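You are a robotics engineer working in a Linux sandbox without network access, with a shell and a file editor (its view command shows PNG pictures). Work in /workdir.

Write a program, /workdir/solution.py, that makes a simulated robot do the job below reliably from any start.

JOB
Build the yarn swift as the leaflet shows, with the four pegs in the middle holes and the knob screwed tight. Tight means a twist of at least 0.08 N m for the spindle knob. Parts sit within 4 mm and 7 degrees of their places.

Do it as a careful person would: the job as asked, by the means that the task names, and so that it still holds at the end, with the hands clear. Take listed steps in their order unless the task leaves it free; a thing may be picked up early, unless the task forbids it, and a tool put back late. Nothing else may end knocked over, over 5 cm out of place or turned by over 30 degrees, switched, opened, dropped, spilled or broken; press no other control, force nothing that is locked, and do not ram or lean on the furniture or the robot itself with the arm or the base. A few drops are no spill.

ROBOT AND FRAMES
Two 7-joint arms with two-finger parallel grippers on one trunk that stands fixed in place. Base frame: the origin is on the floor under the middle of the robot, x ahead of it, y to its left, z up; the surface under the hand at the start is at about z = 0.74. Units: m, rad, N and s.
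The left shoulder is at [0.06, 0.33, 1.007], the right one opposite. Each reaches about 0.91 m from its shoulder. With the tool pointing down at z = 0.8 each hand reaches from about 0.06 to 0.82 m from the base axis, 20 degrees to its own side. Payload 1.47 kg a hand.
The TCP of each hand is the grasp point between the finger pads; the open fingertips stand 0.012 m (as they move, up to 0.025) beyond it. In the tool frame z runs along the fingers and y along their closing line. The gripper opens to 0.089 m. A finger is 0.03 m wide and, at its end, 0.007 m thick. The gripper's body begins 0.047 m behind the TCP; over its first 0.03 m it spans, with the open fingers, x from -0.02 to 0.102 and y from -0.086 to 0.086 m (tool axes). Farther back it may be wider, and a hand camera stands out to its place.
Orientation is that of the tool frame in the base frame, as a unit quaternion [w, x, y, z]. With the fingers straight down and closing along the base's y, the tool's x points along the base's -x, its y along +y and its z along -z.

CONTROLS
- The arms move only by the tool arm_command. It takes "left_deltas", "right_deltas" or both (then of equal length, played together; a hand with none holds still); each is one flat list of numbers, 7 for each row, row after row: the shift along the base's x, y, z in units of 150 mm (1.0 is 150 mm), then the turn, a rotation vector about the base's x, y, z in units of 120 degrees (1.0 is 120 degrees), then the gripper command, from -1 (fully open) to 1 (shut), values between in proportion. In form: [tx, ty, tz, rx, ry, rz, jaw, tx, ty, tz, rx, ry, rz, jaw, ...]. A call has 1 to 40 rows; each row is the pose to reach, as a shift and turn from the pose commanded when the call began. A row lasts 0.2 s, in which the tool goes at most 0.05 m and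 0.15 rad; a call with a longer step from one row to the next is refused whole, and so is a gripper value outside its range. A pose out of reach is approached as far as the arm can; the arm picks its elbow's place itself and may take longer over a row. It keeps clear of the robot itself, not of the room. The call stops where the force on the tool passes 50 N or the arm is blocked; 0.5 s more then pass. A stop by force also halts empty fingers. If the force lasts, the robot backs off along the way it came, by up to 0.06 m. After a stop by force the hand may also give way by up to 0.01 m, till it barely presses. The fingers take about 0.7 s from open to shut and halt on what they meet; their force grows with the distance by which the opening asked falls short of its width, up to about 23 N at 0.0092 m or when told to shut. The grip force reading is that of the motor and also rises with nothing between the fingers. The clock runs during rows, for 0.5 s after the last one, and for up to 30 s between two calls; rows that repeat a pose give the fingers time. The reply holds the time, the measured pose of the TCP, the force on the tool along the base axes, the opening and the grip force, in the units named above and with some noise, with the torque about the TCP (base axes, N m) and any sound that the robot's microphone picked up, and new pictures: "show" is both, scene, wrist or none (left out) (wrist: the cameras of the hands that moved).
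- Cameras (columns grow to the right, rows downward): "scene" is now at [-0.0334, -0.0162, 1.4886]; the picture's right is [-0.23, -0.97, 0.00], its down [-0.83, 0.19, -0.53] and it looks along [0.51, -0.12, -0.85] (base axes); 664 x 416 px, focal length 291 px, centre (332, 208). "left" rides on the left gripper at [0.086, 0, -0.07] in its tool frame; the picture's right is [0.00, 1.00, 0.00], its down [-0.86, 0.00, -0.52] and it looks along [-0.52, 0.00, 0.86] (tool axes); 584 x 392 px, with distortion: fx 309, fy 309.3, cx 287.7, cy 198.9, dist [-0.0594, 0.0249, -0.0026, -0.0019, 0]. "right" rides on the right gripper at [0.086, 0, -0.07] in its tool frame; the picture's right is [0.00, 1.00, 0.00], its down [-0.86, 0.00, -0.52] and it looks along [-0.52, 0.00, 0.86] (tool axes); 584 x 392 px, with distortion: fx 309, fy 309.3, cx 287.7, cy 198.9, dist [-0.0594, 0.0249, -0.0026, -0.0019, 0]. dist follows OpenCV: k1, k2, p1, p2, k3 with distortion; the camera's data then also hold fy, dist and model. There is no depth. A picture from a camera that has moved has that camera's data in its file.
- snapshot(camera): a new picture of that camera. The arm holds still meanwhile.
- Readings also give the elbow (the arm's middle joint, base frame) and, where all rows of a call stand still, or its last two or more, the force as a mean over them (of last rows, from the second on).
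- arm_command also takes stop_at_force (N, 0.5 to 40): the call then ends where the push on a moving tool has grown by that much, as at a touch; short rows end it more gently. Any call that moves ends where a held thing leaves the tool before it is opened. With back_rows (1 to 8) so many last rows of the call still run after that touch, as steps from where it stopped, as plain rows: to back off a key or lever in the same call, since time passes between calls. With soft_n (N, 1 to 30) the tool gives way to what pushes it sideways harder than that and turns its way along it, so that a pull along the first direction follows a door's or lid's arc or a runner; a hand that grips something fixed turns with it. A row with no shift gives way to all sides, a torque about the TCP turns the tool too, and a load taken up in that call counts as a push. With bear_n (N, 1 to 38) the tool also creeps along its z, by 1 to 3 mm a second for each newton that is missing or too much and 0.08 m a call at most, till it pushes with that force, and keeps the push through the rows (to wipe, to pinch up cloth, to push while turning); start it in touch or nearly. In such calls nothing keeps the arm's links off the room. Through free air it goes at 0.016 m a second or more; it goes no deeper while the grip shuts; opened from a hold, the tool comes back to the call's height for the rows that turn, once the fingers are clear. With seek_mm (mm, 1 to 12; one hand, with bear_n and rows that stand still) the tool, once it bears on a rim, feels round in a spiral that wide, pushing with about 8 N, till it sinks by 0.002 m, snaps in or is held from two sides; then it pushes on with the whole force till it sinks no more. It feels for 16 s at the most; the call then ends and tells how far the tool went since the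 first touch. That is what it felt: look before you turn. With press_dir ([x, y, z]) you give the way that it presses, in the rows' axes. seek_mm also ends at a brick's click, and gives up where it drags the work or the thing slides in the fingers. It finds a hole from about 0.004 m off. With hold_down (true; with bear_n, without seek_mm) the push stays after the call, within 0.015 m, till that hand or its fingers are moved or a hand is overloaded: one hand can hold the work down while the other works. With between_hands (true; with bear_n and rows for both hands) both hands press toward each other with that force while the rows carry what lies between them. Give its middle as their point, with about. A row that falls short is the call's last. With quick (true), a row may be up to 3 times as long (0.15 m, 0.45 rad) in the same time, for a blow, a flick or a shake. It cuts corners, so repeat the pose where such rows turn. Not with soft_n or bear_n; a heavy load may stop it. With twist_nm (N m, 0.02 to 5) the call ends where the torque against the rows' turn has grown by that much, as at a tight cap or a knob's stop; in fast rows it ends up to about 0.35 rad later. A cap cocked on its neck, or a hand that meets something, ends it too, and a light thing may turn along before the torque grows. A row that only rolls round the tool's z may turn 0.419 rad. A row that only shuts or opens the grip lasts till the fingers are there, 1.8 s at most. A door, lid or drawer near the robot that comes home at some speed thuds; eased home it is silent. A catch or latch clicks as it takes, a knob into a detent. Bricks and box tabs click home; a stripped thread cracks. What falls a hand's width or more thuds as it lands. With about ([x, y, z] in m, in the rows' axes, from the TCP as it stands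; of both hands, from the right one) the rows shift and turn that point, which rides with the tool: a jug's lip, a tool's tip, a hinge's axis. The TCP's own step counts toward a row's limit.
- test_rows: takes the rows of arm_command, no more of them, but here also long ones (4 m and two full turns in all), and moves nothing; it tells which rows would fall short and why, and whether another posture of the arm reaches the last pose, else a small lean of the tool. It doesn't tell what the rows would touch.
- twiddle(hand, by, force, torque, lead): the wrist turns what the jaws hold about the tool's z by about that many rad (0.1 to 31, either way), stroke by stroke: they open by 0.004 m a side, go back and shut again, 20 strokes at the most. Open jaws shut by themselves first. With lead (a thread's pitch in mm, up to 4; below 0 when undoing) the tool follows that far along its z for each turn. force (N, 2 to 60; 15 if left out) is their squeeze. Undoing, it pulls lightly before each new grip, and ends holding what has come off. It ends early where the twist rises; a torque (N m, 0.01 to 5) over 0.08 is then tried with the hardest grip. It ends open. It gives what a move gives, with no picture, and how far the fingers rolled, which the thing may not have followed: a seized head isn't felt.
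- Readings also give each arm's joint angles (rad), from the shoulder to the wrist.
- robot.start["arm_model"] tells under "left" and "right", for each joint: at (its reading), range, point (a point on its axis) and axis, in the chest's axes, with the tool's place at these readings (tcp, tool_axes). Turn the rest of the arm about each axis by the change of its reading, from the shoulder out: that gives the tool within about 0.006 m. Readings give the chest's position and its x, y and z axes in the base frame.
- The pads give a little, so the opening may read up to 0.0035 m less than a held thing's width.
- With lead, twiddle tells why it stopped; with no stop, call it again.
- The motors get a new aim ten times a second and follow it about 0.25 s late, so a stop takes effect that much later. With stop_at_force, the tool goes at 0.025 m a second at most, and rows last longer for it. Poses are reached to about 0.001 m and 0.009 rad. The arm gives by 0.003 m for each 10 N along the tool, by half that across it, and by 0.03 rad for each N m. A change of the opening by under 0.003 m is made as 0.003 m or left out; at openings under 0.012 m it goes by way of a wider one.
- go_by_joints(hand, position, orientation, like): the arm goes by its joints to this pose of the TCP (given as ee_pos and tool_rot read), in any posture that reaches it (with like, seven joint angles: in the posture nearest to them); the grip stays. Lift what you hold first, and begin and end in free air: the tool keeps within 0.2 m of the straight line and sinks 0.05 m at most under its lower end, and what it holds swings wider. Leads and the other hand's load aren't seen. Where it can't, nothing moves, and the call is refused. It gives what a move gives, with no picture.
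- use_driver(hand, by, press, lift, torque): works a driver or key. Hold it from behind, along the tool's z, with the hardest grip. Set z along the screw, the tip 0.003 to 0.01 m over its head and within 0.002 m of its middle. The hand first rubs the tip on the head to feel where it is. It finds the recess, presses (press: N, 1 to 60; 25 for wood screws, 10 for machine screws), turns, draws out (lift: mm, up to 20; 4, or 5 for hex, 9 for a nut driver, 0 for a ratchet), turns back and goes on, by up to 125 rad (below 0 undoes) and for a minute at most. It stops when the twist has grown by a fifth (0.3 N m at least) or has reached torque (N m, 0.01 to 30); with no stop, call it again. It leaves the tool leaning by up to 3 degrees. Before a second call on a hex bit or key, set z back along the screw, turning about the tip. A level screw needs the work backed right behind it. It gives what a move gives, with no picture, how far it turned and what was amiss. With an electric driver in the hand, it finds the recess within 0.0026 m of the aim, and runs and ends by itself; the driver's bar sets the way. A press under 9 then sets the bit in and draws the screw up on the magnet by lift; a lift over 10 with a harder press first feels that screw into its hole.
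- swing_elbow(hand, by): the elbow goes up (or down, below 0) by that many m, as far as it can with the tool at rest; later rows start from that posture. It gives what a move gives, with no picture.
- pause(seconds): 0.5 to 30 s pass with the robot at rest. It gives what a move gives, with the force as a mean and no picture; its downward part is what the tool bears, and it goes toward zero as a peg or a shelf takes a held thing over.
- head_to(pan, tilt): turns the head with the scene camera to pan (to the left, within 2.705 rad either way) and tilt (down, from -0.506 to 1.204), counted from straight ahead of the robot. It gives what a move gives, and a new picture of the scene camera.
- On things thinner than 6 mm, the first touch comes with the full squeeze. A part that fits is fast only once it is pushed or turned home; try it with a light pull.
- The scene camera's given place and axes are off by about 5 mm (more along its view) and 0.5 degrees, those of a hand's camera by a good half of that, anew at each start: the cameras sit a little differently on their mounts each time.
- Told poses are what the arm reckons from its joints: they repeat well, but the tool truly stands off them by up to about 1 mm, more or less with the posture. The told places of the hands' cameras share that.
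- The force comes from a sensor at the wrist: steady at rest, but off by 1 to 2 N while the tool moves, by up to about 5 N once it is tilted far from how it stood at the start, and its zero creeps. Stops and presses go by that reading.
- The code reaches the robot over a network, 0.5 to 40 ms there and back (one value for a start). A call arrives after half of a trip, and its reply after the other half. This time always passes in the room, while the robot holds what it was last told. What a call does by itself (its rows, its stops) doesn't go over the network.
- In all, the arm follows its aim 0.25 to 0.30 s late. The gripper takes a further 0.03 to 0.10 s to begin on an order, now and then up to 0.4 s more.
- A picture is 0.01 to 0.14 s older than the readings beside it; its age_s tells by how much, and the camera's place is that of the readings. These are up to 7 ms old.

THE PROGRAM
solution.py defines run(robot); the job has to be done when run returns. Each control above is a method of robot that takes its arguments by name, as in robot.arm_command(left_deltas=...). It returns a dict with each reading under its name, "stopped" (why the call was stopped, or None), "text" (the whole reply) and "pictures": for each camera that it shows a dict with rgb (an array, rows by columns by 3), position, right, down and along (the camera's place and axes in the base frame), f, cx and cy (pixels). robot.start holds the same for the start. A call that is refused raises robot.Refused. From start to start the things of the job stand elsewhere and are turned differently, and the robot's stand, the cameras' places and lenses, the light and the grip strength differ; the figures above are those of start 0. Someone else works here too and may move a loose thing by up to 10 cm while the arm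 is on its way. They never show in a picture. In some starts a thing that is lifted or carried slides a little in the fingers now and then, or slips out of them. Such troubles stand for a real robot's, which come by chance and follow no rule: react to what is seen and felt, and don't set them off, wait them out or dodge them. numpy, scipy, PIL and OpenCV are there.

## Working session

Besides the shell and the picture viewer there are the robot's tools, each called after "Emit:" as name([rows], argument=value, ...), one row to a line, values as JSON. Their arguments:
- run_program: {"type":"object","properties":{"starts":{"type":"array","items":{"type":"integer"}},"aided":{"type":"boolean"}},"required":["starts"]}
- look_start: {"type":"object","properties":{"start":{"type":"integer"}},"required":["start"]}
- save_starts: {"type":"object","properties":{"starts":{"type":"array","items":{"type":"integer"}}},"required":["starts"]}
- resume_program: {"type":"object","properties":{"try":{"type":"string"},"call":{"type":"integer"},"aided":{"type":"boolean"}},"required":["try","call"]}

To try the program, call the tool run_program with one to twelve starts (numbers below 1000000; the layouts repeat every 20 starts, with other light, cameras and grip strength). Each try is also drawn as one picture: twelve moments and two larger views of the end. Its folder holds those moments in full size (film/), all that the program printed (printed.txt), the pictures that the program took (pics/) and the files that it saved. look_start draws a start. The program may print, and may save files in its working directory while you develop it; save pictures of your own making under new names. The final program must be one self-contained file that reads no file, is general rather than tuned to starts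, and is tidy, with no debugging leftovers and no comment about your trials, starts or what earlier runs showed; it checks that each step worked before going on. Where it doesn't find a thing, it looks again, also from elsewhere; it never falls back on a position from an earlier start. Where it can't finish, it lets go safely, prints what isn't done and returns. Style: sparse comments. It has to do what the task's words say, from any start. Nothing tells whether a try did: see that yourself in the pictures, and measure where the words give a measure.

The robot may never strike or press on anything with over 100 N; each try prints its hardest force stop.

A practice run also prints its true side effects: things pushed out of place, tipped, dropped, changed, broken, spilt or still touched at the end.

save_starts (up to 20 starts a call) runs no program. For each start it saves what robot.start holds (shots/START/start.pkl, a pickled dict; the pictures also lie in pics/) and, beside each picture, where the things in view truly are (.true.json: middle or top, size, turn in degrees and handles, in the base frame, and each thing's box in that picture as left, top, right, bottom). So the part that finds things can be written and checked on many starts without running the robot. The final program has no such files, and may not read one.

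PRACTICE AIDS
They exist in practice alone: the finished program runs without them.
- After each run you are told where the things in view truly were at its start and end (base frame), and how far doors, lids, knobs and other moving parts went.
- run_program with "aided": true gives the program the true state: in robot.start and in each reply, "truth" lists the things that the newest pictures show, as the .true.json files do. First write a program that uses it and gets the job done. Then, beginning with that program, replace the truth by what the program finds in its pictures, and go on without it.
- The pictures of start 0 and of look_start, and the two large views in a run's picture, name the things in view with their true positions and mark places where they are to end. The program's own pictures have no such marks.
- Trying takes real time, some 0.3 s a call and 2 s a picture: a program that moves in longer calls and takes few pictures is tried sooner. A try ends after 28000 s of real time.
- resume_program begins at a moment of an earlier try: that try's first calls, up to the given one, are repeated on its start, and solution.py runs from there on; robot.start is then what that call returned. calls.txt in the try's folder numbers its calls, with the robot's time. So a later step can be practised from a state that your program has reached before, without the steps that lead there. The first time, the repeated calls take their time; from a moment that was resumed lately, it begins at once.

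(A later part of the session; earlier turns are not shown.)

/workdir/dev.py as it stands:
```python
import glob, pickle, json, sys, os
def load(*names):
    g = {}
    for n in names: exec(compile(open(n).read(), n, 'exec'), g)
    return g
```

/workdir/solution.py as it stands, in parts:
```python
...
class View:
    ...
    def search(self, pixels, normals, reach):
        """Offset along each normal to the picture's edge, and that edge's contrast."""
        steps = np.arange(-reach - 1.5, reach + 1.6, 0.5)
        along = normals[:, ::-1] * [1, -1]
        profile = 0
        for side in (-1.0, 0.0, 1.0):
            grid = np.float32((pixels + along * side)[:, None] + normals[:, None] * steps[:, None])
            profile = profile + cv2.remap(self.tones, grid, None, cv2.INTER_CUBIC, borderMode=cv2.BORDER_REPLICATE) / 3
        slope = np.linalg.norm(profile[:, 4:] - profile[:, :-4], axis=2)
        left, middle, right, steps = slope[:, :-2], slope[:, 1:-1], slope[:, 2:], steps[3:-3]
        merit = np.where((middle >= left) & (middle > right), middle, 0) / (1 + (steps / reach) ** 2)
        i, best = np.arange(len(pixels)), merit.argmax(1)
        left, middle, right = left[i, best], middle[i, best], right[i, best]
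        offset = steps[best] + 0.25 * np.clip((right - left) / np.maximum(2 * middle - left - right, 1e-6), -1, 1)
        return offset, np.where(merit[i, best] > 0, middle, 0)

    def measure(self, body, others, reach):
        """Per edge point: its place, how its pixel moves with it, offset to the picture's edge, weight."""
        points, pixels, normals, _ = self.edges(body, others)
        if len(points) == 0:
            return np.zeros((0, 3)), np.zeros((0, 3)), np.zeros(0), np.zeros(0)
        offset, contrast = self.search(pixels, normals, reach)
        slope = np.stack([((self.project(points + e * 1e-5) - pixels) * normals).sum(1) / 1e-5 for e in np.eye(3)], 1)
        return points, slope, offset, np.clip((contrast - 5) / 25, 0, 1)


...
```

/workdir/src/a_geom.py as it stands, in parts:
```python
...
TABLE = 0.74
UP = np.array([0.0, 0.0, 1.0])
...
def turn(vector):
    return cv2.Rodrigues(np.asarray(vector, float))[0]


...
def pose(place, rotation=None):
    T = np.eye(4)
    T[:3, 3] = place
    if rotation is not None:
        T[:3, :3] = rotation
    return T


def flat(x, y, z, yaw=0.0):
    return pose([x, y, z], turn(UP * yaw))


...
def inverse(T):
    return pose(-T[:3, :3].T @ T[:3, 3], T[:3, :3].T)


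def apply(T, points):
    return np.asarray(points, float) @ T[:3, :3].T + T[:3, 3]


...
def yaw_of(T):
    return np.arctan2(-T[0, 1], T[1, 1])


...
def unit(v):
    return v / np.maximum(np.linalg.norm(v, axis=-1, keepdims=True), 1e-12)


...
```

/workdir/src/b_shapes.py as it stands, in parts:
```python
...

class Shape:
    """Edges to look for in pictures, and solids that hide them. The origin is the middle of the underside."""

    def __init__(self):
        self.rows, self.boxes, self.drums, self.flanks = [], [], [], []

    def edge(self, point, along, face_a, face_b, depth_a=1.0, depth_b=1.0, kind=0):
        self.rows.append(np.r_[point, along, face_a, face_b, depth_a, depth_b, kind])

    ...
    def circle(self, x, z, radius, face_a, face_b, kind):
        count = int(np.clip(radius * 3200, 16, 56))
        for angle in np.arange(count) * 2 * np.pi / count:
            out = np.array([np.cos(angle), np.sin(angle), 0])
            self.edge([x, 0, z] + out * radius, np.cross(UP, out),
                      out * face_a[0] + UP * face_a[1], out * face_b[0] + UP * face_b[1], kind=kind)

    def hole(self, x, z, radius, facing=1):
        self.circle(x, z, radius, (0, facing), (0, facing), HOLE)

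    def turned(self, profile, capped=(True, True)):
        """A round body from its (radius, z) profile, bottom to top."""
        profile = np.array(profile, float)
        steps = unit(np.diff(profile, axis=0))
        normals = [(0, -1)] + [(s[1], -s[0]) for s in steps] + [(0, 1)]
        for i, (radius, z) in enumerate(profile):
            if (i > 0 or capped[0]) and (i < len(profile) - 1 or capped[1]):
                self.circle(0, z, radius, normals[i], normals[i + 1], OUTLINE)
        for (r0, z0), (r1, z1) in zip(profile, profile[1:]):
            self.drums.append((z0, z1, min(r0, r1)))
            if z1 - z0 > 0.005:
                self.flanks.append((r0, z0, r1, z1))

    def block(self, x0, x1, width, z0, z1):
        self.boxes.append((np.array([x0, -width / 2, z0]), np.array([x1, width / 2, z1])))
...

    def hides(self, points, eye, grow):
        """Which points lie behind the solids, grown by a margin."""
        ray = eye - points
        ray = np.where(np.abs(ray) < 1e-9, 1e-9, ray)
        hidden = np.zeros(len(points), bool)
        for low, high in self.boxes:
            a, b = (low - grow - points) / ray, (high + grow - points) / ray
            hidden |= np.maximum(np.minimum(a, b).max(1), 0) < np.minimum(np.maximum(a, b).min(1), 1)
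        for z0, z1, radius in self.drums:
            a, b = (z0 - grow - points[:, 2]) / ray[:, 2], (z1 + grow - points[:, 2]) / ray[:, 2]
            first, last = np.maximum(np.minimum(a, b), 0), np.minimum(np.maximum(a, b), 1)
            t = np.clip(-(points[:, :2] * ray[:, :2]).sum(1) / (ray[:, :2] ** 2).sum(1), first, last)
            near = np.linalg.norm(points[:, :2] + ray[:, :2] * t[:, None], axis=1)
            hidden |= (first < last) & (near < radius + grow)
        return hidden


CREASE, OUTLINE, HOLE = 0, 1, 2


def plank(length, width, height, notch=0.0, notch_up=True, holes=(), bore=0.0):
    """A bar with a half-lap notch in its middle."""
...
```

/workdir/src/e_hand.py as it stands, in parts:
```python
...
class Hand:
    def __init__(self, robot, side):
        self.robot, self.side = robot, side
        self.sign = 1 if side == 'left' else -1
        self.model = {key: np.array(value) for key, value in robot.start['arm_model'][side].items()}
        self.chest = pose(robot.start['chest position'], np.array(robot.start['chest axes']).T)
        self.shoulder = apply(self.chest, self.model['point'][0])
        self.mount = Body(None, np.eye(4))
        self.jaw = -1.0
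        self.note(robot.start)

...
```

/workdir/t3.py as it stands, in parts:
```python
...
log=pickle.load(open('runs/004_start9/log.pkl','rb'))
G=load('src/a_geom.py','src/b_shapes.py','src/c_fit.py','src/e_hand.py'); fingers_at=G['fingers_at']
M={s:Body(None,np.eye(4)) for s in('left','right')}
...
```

View /workdir/v/a.png

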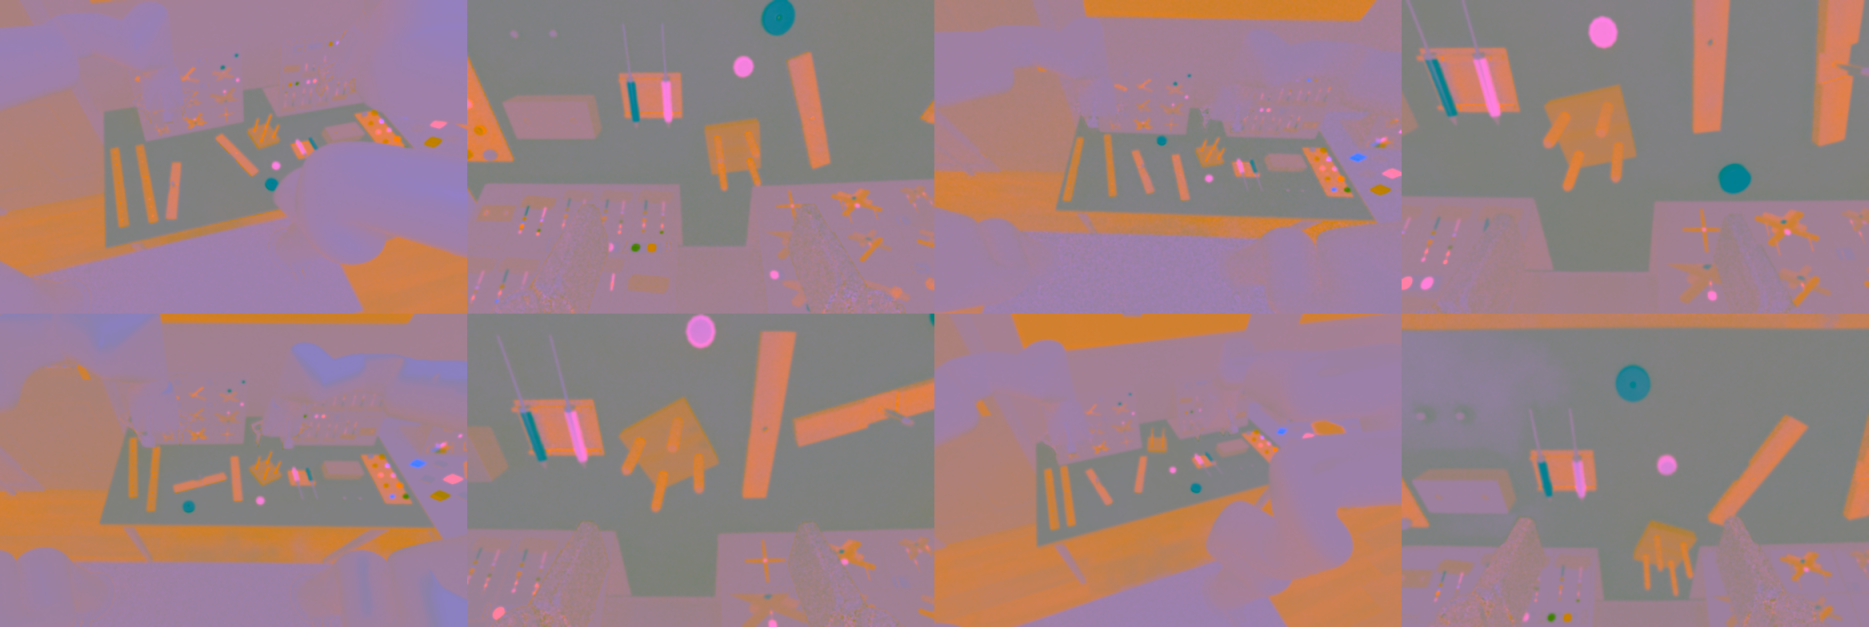

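```bash
cd /workdir; python3 - <<'E'
import re
s=open('src/b_shapes.py').read()
s=s.replace('''    def hides(self, points, eye, grow):''','''    def hulls(self):
        """The corners of each convex solid."""
        ring = np.array([[np.cos(a), np.sin(a), 0] for a in np.arange(12) * np.pi / 6])
        hulls = [np.array(np.meshgrid(*zip(low, high))).reshape(3, -1).T for low, high in self.boxes]
        return hulls + [np.vstack([ring * r + UP * z0, ring * r + UP * z1]) for z0, z1, r in self.drums]

    def hides(self, points, eye, grow):''')
s=s.replace('''CREASE, OUTLINE, HOLE = 0, 1, 2


''','')
s=s.replace('''class Shape:''','''CREASE, OUTLINE, HOLE = 0, 1, 2


class Shape:''')
s=s.replace("def turned(self, profile, capped=(True, True)):","def turned(self, profile):")
s=s.replace('''            if (i > 0 or capped[0]) and (i < len(profile) - 1 or capped[1]):
                self.circle(0, z, radius, normals[i], normals[i + 1], OUTLINE)''','''            self.circle(0, z, radius, normals[i], normals[i + 1], OUTLINE)''')
s=s.replace('''                self.flanks.append((r0, z0, r1, z1))
''','''                self.flanks.append((r0, z0, r1, z1))
        return self
''')
s=s.replace('''    def hole(self, x, z, radius, facing=1):
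        self.circle(x, z, radius, (0, facing), (0, facing), HOLE)
''','''    def hole(self, x, z, radius, facing=1):
        self.circle(x, z, radius, (0, facing), (0, facing), HOLE)
        return self
''')
s=s.rstrip()+'''


FOOT, ARM = (0.22, 0.036, 0.018), (0.32, 0.030, 0.016)
RING_HEIGHT, KNOB_HEIGHT, PEG_LENGTH, TENON, SPINDLE = 0.020, 0.022, 0.090, 0.015, 0.064
HOLDER, HOLDER_PITCH, MIDDLE_HOLE = (0.096, 0.096, 0.022), 0.056, 0.11
ARM_HOLES = [(s * x, 0.00475) for x in (0.08, MIDDLE_HOLE, 0.14) for s in (-1, 1)]
SHAPES = {
    'spindle foot': plank(*FOOT, notch=0.037),
    'cross foot': plank(*FOOT, notch=0.037, notch_up=False, bore=0.00455),
    'ring': Shape().turned([(0.0213, 0), (0.023, 0.0018), (0.023, 0.0182), (0.0213, RING_HEIGHT)]).hole(0, 0.0195, 0.0047),
    'lower arm': plank(*ARM, notch=0.031, holes=ARM_HOLES, bore=0.0045),
    'upper arm': plank(*ARM, notch=0.031, notch_up=False, holes=ARM_HOLES, bore=0.0045),
    'knob': Shape().turned([(0.009, 0), (0.015, 0.005), (0.015, 0.018), (0.011, KNOB_HEIGHT)]),
    'holder': plank(*HOLDER),
    'peg': Shape().turned([(0.0034, 0), (0.0043, 0.0015), (0.0043, TENON - 1e-5), (0.0079, TENON),
                           (0.0068, 0.085), (0.0045, PEG_LENGTH)]),
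}
SHAPES['spindle foot'].drums.append((0.009, SPINDLE, 0.004))

'''
open('src/b_shapes.py','w').write(s)
E
cat > src/c_fit.py <<'E'

# ---------------------------------------------------------------- cameras and edge fitting

class Body:
    def __init__(self, shape, T, name=''):
        self.shape, self.T, self.name = shape, T, name


def part(name, T):
    return Body(SHAPES[name], T, name)


class View:
    """A picture with its camera. mount is the camera's shared correction; fingers hide part of the picture."""

    def __init__(self, picture, mount, fingers=()):
        self.rgb = np.asarray(picture['rgb'])
        u, _, v = np.linalg.svd(np.array([picture['right'], picture['down'], picture['along']], float).T)
        self.told, self.mount, self.fingers = pose(picture['position'], u @ v), mount, list(fingers)
        self.focal = np.array([picture['f'], picture.get('fy', picture['f'])], float)
        self.centre = np.array([picture['cx'], picture['cy']], float)
        self.dist = np.array(picture.get('dist', np.zeros(5)), float)
        self.size = np.array(self.rgb.shape[1::-1])
        self.smooth = cv2.GaussianBlur(self.rgb.astype(np.float32), (0, 0), 0.7)
        self.tones = self.smooth @ np.float32([[0.33, 1.4, -0.5], [0.33, -1.4, -0.5], [0.33, 0, 1.0]])

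    @property
    def T(self):
        return self.told @ self.mount.T

    def project(self, points):
        local = apply(inverse(self.T), points)
        depth = np.maximum(local[..., 2], 1e-3)
        x, y = local[..., 0] / depth, local[..., 1] / depth
        k1, k2, p1, p2, k3 = self.dist
        r = np.minimum(x * x + y * y, 2.0)
        radial = 1 + r * (k1 + r * (k2 + r * k3))
        bent = np.stack([x * radial + 2 * p1 * x * y + p2 * (r + 2 * np.minimum(x * x, 2)),
                         y * radial + 2 * p2 * x * y + p1 * (r + 2 * np.minimum(y * y, 2))], -1)
        return np.clip(bent * self.focal + self.centre, -2e4, 2e4)

    def inside(self, pixels, margin=0):
        return ((pixels >= margin) & (pixels <= self.size - 1 - margin)).all(-1)

    def silhouettes(self, bodies, grow=0):
        mask = np.zeros(self.rgb.shape[:2], np.uint8)
        for body in bodies:
            for hull in body.shape.hulls():
                cv2.fillConvexPoly(mask, cv2.convexHull(np.int32(self.project(apply(body.T, hull)).round())), 1)
        return cv2.dilate(mask, np.ones((2 * grow + 1, 2 * grow + 1), np.uint8)) > 0

    def edges(self, body, others):
        """The body's visible edge points, with their pixels and picture normals."""
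        eye = self.T[:3, 3]
        points, tangents, kinds = body.shape.edges(apply(inverse(body.T), eye))
        points, tangents = apply(body.T, points), tangents @ body.T[:3, :3].T
        pixels = self.project(points)
        along = self.project(points + tangents * 1e-4) - pixels
        keep = self.inside(pixels, 5)
        for other in {body, *others, *self.fingers}:
            back, test = inverse(other.T), keep & (kinds != HOLE) if other is body else keep
            grow = -0.0003 if other is body else 0.0005
            keep[test] = ~other.shape.hides(apply(back, points[test]), apply(back, eye), grow)
        along = unit(along[keep])
        return points[keep], pixels[keep], np.stack([-along[:, 1], along[:, 0]], 1)

    def search(self, pixels, normals, reach):
        """Offset along each normal to the picture's edge, and that edge's contrast."""
        steps = np.arange(-reach - 1.5, reach + 1.6, 0.5)
        along = normals[:, ::-1] * [1, -1]
        profile = 0
        for side in (-1.0, 0.0, 1.0):
            grid = np.float32((pixels + along * side)[:, None] + normals[:, None] * steps[:, None])
            profile = profile + cv2.remap(self.tones, grid, None, cv2.INTER_CUBIC, borderMode=cv2.BORDER_REPLICATE) / 3
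        slope = np.linalg.norm(profile[:, 4:] - profile[:, :-4], axis=2)
        left, middle, right, steps = slope[:, :-2], slope[:, 1:-1], slope[:, 2:], steps[3:-3]
        merit = np.where((middle >= left) & (middle > right), middle, 0) / (1 + (steps / reach) ** 2)
        i, best = np.arange(len(pixels)), merit.argmax(1)
        left, middle, right = left[i, best], middle[i, best], right[i, best]
        offset = steps[best] + 0.25 * np.clip((right - left) / np.maximum(2 * middle - left - right, 1e-6), -1, 1)
        return offset, np.where(merit[i, best] > 0, middle, 0)

    def measure(self, body, others, reach):
        """Per edge point: its place, how its pixel moves with it, offset to the picture's edge, weight."""
        points, pixels, normals = self.edges(body, others)
        if len(points) == 0:
            return np.zeros((0, 3)), np.zeros((0, 3)), np.zeros(0), np.zeros(0)
        offset, contrast = self.search(pixels, normals, reach)
        slope = np.stack([((self.project(points + e * 1e-5) - pixels) * normals).sum(1) / 1e-5 for e in np.eye(3)], 1)
        return points, slope, offset, np.clip((contrast - 5) / 25, 0, 1)


class Group:
    """Bodies that move as one; spread tells how far they may shift along and turn about the frame's axes."""

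    def __init__(self, bodies, spread, frame=None):
        self.bodies, self.spread = list(bodies), np.array(spread, float)
        self.frame = pose(bodies[0].T[:3, 3]) if frame is None else frame

    def move(self, motion):
        self.frame = motion @ self.frame
        for body in self.bodies:
            body.T = motion @ body.T


def leverage(frame, points, slope):
    return np.hstack([slope @ frame[:3, :3], np.cross(points - frame[:3, 3], slope) @ frame[:3, :3]])


def fit(views, groups, others=(), reaches=(6, 4, 2.5, 2, 2), mount_spread=None):
    """Moves the groups, and with mount_spread the camera's mount, till the edges lie on those of the pictures."""
    bodies = [body for group in groups for body in group.bodies] + list(others)
    spread = np.concatenate([group.spread for group in groups] + [np.zeros(6) if mount_spread is None else mount_spread])
    moved = np.zeros(len(spread))
    for reach in reaches:
        rows, offsets, weights = [], [], []
        for view in views:
            for g, group in enumerate(groups):
                for body in group.bodies:
                    points, slope, offset, weight = view.measure(body, bodies, reach)
                    J = np.zeros((len(points), len(spread)))
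                    J[:, 6 * g:6 * g + 6] = leverage(group.frame, points, slope)
                    J[:, -6:] = -leverage(view.T, points, slope)
                    rows.append(J * spread)
                    offsets.append(offset)
                    weights.append(weight)
        J, offset, weight = np.vstack(rows), np.concatenate(offsets), np.concatenate(weights)
        step = np.zeros(len(spread))
        for scale in np.geomspace(reach, max(0.5, reach / 5), 6):
            w = weight / (1 + ((offset - J @ step) / scale) ** 2) ** 2
            step = np.linalg.solve(J.T @ (J * w[:, None]) + np.eye(len(spread)), J.T @ (w * offset) - moved)
        moved += step
        changes = [pose(d[:3], turn(d[3:])) for d in (step * spread).reshape(-1, 6)]
        for group, change in zip(groups, changes):
            group.move(group.frame @ change @ inverse(group.frame))
        if mount_spread is not None:
            views[0].mount.T = views[0].mount.T @ changes[-1]


def agreement(view, bodies, others=()):
    """The share of edge points that lie on edges of the picture, in the level direction that is borne out worst."""
    measured = [view.measure(body, [*bodies, *others], 2.5) for body in bodies]
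    slope, offset, weight = (np.concatenate([m[i] for m in measured]) for i in (1, 2, 3))
    found = (np.abs(offset) < 1.2) & (weight > 0.04)
    level = unit(slope[:, :2])
    headings = yaw_of(bodies[0].T) + np.array([0, np.pi / 2])
    shares = (level @ np.array([np.cos(headings), np.sin(headings)])) ** 2
    return float((found @ shares / (shares.sum(0) + 1.5)).min())

E
cat > src/d_find.py <<'E'

# ---------------------------------------------------------------- finding things by colour and outline

CELL = 0.0025
GRID_X, GRID_Y = np.meshgrid(np.arange(0.05, 1.05, CELL), np.arange(-0.85, 0.75, CELL), indexing='ij')
CORNER = np.array([GRID_X[0, 0], GRID_Y[0, 0]])
# colour, length, width (0 for a disc) and the height at which the outline is sought
LOOKS = {
    'spindle foot': ('dark', 0.22, 0.036, 0.010), 'cross foot': ('dark', 0.22, 0.036, 0.010),
    'lower arm': ('light', 0.32, 0.030, 0.009), 'upper arm': ('light', 0.32, 0.030, 0.009),
    'ring': ('teal', 0.046, 0, 0.010), 'knob': ('pink', 0.030, 0, 0.011),
    'holder': ('holder', 0.096, 0.096, 0.014), 'peg': ('dark', 0.086, 0.014, 0.008),
}


def cell_of(points):
    index = np.int32(((np.asarray(points)[..., :2] - CORNER) / CELL).round())
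    return np.clip(index[..., 0], 0, GRID_X.shape[0] - 1), np.clip(index[..., 1], 0, GRID_X.shape[1] - 1)


def ramp(value, zero, one):
    return np.clip((value - zero) / (one - zero), 0, 1)


def colours(view):
    """How much each pixel looks like each material, judged against the table's green."""
    if not hasattr(view, 'colours'):
        log = np.log(view.smooth + 8)
        red, blue, light = log[..., 0] - log[..., 1], log[..., 2] - log[..., 1], log.mean(2)
        green = (red < -0.02) & (red > -0.3) & (blue < -0.04) & (blue > -0.4) & (light > 3.9)
        if green.mean() > 0.01:
            red, blue = red - np.median(red[green]), blue - np.median(blue[green])
        glare = ramp(view.smooth[..., 1], 235, 252)
        table = ramp(np.hypot(red, blue), 0.13, 0.07) * (light > 3.3)
        small = [cv2.resize(np.float32(a), None, fx=0.125, fy=0.125, interpolation=cv2.INTER_AREA) for a in (table * light, table)]
        total, count = (cv2.GaussianBlur(a, (0, 0), 5) + 1e-3 * a.mean() + 1e-9 for a in small)
        light = light - cv2.resize(total / count, tuple(view.size))
        wood = ramp(red, 0.14, 0.26) * ramp(blue, 0.14, 0.06)
        pale = ramp(light - 1.2 * (blue + 0.17), -0.5, -0.15)
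        view.colours = {'table': table, 'glare': glare, 'light': wood * pale, 'dark': wood * (1 - pale),
                        'holder': wood * (0.6 + 0.4 * pale) * ramp(blue, -0.03, -0.10),
                        'teal': ramp(red, -0.15, -0.32), 'pink': ramp(red, 0.2, 0.35) * ramp(blue, 0.10, 0.2)}
    return view.colours


def from_above(view, images, z, window=np.s_[:, :]):
    """Picture-sized images, laid onto the level plane at z."""
    x, y = GRID_X[window], GRID_Y[window]
    pixels = np.float32(view.project(np.dstack([x, y, np.full(x.shape, z)])))
    return [cv2.remap(np.float32(image), pixels, None, cv2.INTER_LINEAR) for image in images]


def stencil(length, width, yaw):
    """Weights for the inside of an outline and for a band round it."""
    half = int((np.hypot(length, width) / 2 + 0.03) / CELL)
    x, y = np.mgrid[-half:half + 1, -half:half + 1] * CELL
    along = np.abs(x * np.cos(yaw) + y * np.sin(yaw)) - length / 2
    out = np.maximum(along, np.abs(y * np.cos(yaw) - x * np.sin(yaw)) - width / 2) if width else np.hypot(x, y) - length / 2
    weight = 1 + 2.0 * (along > -0.02) * (length > 2 * width > 0)
    inner, band = ramp(out, 0.002, -0.004) * weight, ramp(out, 0.002, 0.008) * (out < 0.018) * weight
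    return np.float32(inner / inner.sum()), np.float32(band / band.sum())


def candidates(view, name, known=(), near=None, radius=0.18, z=TABLE, count=3):
    """Likely (score, pose) of a part lying at height z, best first; known bodies are left out of the picture."""
    colour, length, width, height = LOOKS[name]
    window = np.s_[:, :]
    if near is not None:
        span = radius + length / 2 + 0.03
        (i0, i1), (j0, j1) = cell_of([near[:2] - span, near[:2] + span])
        window = np.s_[i0:i1 + 1, j0:j1 + 1]
    seen = ~view.silhouettes([*known, *view.fingers], 1)
    own, table = colours(view)[colour], colours(view)['table']
    inner, outer = from_above(view, [seen * (1.5 * own - 0.5), seen * (0.3 + 0.7 * table - 1.3 * own)], z + height, window)
    yaws = np.arange(0, np.pi / 2 if length == width else np.pi, 0.05 if length > 0.1 else 0.08) if width else [0.0]
    best, best_yaw = np.full(inner.shape, -9.0), np.zeros(inner.shape)
    for yaw in yaws:
        fill, band = (cv2.filter2D(image, -1, kernel, borderType=cv2.BORDER_CONSTANT)
                      for image, kernel in zip((inner, outer), stencil(length, width, yaw)))
        score = np.minimum(fill, (fill + band) / 2)
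        best_yaw[score > best] = yaw
        best = np.maximum(best, score)
    x, y, found = GRID_X[window], GRID_Y[window], []
    if near is not None:
        best[np.hypot(x - near[0], y - near[1]) > radius] = -9
    for _ in range(count):
        at = np.unravel_index(best.argmax(), best.shape)
        if best[at] < 0.3:
            break
        T = flat(x[at], y[at], z, best_yaw[at])
        found.append((float(best[at]), T))
        local = apply(inverse(T), np.dstack([x, y, 0 * x]))
        best[(np.abs(local[..., 0]) < length * 0.7) & (np.abs(local[..., 1]) < (width or length) * 0.8)] = -9
    return found


def notch_shows(view, body):
    """How sharply the brightness changes along a bar's top, round the ends of its notch."""
    height = body.shape.boxes[0][1][2]
    x, y = np.meshgrid(np.arange(-0.036, 0.0361, 0.001), np.linspace(-0.010, 0.010, 9))
    pixels = np.float32(view.project(apply(body.T, np.dstack([x, y, np.full(x.shape, height)]))))
    light = np.log(cv2.remap(view.tones[..., 0].copy(), pixels, None, cv2.INTER_LINEAR) + 8).mean(0)
    return float(np.abs(light[4:] - light[:-4])[np.abs(x[0, 2:-2]) > 0.012].mean())

E
cat > t6.py <<'E'
from dev import *
globals().update(load('src/a_geom.py','src/b_shapes.py','src/c_fit.py','src/d_find.py'))
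import time
lay={}
for s in range(20):
    d=pickle.load(open('shots/%d/start.pkl'%s,'rb')); v=View(d['pictures']['scene'],Body(None,np.eye(4)))
    t=time.time(); out='%2d'%s; lay[s]={}
    for name,n in(('spindle foot',3),('lower arm',3),('ring',2),('knob',2),('holder',2)):
        c=candidates(v,name,count=n); out+=' |'+name[:4]; lay[s][name]=c
        for sc,T in c:
            out+=' %.2f(%.2f,%.2f'%(sc,T[0,3],T[1,3])
            if n==3:
                b=part(name,T.copy()); fit([v],[Group([b],[.004,.004,0,0,0,.03])],reaches=(3,2,2)); out+=' n%.2f'%notch_shows(v,b)
            out+=')'
    print(out)
print(time.time()-t)
pickle.dump(lay,open('v/lay.pkl','wb'))
E
python3 t6.py
```

```text
 0 |spin 0.96(0.44,-0.26 n0.01) 0.92(0.35,-0.01 n0.06) 0.58(0.17,-0.23 n0.02) |lowe 0.93(0.41,0.18 n0.00) 0.90(0.40,0.09 n0.05) |ring 0.86(0.29,-0.35) |knob 0.93(0.35,-0.39) 0.49(0.43,-0.52) |hold 0.73(0.50,-0.40)
 1 |spin 0.91(0.55,-0.12 n0.01) 0.90(0.60,0.06 n0.05) 0.57(0.55,-0.66 n0.03) |lowe 0.76(0.52,0.34 n0.00) 0.74(0.54,0.22 n0.05) |ring 0.95(0.41,0.14) |knob 0.91(0.40,-0.22) 0.47(0.59,-0.33) |hold 0.72(0.62,-0.21) 0.31(0.63,-0.68)
 2 |spin 0.91(0.50,-0.09 n0.01) 0.90(0.60,0.22 n0.07) 0.62(0.59,-0.66 n0.03) |lowe 0.86(0.57,0.37 n0.00) 0.85(0.42,0.15 n0.04) |ring 0.90(0.56,-0.17) |knob 0.94(0.43,-0.22) 0.50(0.63,-0.74) |hold 0.54(0.68,-0.14) 0.34(0.63,-0.69)
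 3 |spin 0.95(0.42,-0.17 n0.01) 0.90(0.44,-0.01 n0.07) 0.62(0.48,-0.76 n0.02) |lowe 0.87(0.47,0.14 n0.05) 0.84(0.45,0.29 n0.01) |ring 0.85(0.61,-0.10) |knob 0.91(0.41,-0.29) 0.49(0.49,-0.44) |hold 0.73(0.52,-0.31) 0.32(0.21,0.26)
 4 |spin 0.95(0.40,-0.25 n0.01) 0.94(0.36,-0.09 n0.07) 0.39(0.45,-0.22 n0.02) |lowe 0.88(0.44,0.19 n0.00) 0.86(0.52,-0.01 n0.03) |ring 0.95(0.30,-0.33) |knob 0.91(0.39,-0.32) 0.51(0.50,-0.48) |hold 0.69(0.50,-0.36)
 5 |spin 0.88(0.44,-0.14 n0.01) 0.88(0.43,0.01 n0.04) 0.59(0.54,-0.76 n0.02) |lowe 0.91(0.50,0.27 n0.00) 0.91(0.49,0.14 n0.04) |ring 0.92(0.48,-0.29) |knob 0.90(0.35,-0.38) 0.49(0.54,-0.43) |hold 0.72(0.60,-0.30) 0.30(0.58,-0.79)
 6 |spin 0.94(0.60,-0.26 n0.01) 0.91(0.50,-0.05 n0.09) 0.50(0.54,-0.85 n0.02) |lowe 0.84(0.56,0.16 n0.00) 0.78(0.56,0.07 n0.07) |ring 0.96(0.42,-0.13) |knob 0.94(0.43,-0.29) 0.48(0.59,-0.53) |hold 0.68(0.65,-0.37) 0.34(0.66,0.11)
 7 |spin 0.95(0.43,-0.10 n0.00) 0.94(0.45,0.11 n0.07) 0.66(0.48,-0.71 n0.04) |lowe 0.88(0.48,0.33 n0.00) 0.66(0.57,0.24 n0.06) |ring 0.97(0.31,-0.26) |knob 0.95(0.39,-0.24) 0.43(0.49,-0.38) |hold 0.76(0.51,-0.23) 0.34(0.53,-0.74)
 8 |spin 0.96(0.54,-0.29 n0.01) 0.93(0.66,-0.14 n0.06) 0.42(0.36,-0.41 n0.01) |lowe 0.92(0.58,0.15 n0.00) 0.90(0.61,0.04 n0.06) |ring 0.92(0.46,-0.39) |knob 0.89(0.52,-0.45) 0.50(0.63,-0.54) |hold 0.63(0.62,-0.42)
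 9 |spin 0.94(0.35,-0.24 n0.01) 0.92(0.33,0.04 n0.07) 0.62(0.43,-0.77 n0.02) |lowe 0.92(0.39,0.22 n0.00) 0.88(0.37,0.14 n0.05) 0.32(0.36,0.18 n0.01) |ring 0.90(0.52,-0.36) |knob 0.95(0.25,-0.37) 0.48(0.43,-0.44) |hold 0.75(0.52,-0.25) 0.33(0.47,-0.80)
10 |spin 0.93(0.48,0.01 n0.05) 0.87(0.50,-0.14 n0.00) 0.59(0.52,-0.71 n0.05) |lowe 0.88(0.57,0.30 n0.00) 0.82(0.51,0.20 n0.05) 0.34(0.50,0.25 n0.01) |ring 0.97(0.37,0.05) |knob 0.91(0.40,-0.22) 0.51(0.57,-0.79) |hold 0.76(0.53,-0.26) 0.32(0.57,-0.74)
11 |spin 0.94(0.48,-0.14 n0.01) 0.91(0.58,0.02 n0.04) 0.60(0.53,-0.71 n0.04) |lowe 0.85(0.51,0.28 n0.00) 0.84(0.49,0.19 n0.06) |ring 0.94(0.49,-0.01) |knob 0.92(0.47,-0.22) 0.53(0.58,-0.78) |hold 0.73(0.61,-0.25) 0.32(0.25,-0.77)
12 |spin 0.94(0.48,-0.25 n0.00) 0.91(0.58,-0.13 n0.07) 0.44(0.32,-0.55 n0.00) |lowe 0.88(0.60,0.19 n0.01) 0.86(0.55,0.12 n0.05) 0.34(0.55,0.15 n0.01) |ring 0.93(0.41,-0.36) |knob 0.88(0.49,-0.37) 0.48(0.59,-0.49) |hold 0.65(0.66,-0.35) 0.39(0.49,0.15)
13 |spin 0.91(0.34,-0.14 n0.01) 0.86(0.37,0.16 n0.06) 0.59(0.43,-0.65 n0.02) |lowe 0.92(0.38,0.36 n0.00) 0.89(0.40,0.30 n0.05) 0.37(0.41,0.33 n0.02) |ring 0.96(0.28,0.09) |knob 0.92(0.34,-0.23) 0.56(0.47,-0.73) |hold 0.79(0.51,-0.18) 0.51(0.29,0.32)
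14 |spin 0.95(0.51,-0.22 n0.00) 0.95(0.46,-0.05 n0.04) 0.48(0.24,-0.21 n0.01) |lowe 0.92(0.48,0.19 n0.00) 0.81(0.44,0.29 n0.04) |ring 0.93(0.29,-0.29) |knob 0.92(0.39,-0.28) 0.50(0.50,-0.44) |hold 0.73(0.49,-0.32)
15 |spin 0.94(0.49,-0.14 n0.01) 0.94(0.60,0.01 n0.05) 0.60(0.57,-0.71 n0.03) |lowe 0.92(0.59,0.33 n0.01) 0.82(0.53,0.21 n0.04) |ring 0.51(0.70,-0.25) |knob 0.93(0.43,-0.27) 0.53(0.62,-0.78) |hold 0.71(0.59,-0.26) 0.35(0.52,-0.74)
16 |spin 0.95(0.32,0.02 n0.05) 0.93(0.44,-0.16 n0.01) 0.62(0.48,-0.71 n0.02) |lowe 0.89(0.51,0.32 n0.00) 0.83(0.46,0.23 n0.05) |ring 0.95(0.46,-0.06) |knob 0.93(0.33,-0.25) 0.47(0.53,-0.79) |hold 0.78(0.44,-0.26) 0.31(0.53,-0.74)
17 |spin 0.91(0.61,-0.24 n0.00) 0.89(0.60,-0.04 n0.08) 0.51(0.36,-0.64 n0.00) |lowe 0.92(0.60,0.16 n0.00) 0.90(0.60,0.10 n0.05) 0.41(0.60,0.13 n0.00) |ring 0.91(0.46,-0.45) |knob 0.87(0.59,-0.39) 0.51(0.63,-0.54) |hold 0.69(0.78,-0.38) 0.49(0.49,0.13)
18 |spin 0.95(0.64,-0.19 n0.00) 0.89(0.61,-0.08 n0.08) 0.60(0.63,-0.76 n0.03) |lowe 0.74(0.58,0.12 n0.07) 0.47(0.59,0.26 n0.00) |ring 0.94(0.47,-0.26) |knob 0.92(0.48,-0.38) 0.46(0.64,-0.44) |hold 0.72(0.68,-0.29) 0.33(0.68,-0.79)
19 |spin 0.93(0.50,-0.26 n0.01) 0.91(0.52,-0.07 n0.04) 0.59(0.58,-0.81 n0.03) |lowe 0.68(0.58,0.09 n0.05) 0.37(0.57,0.19 n0.08) |ring 0.93(0.50,-0.39) |knob 0.84(0.65,-0.40) 0.48(0.62,-0.49) |hold 0.66(0.69,-0.31)
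5.618054389953613
```

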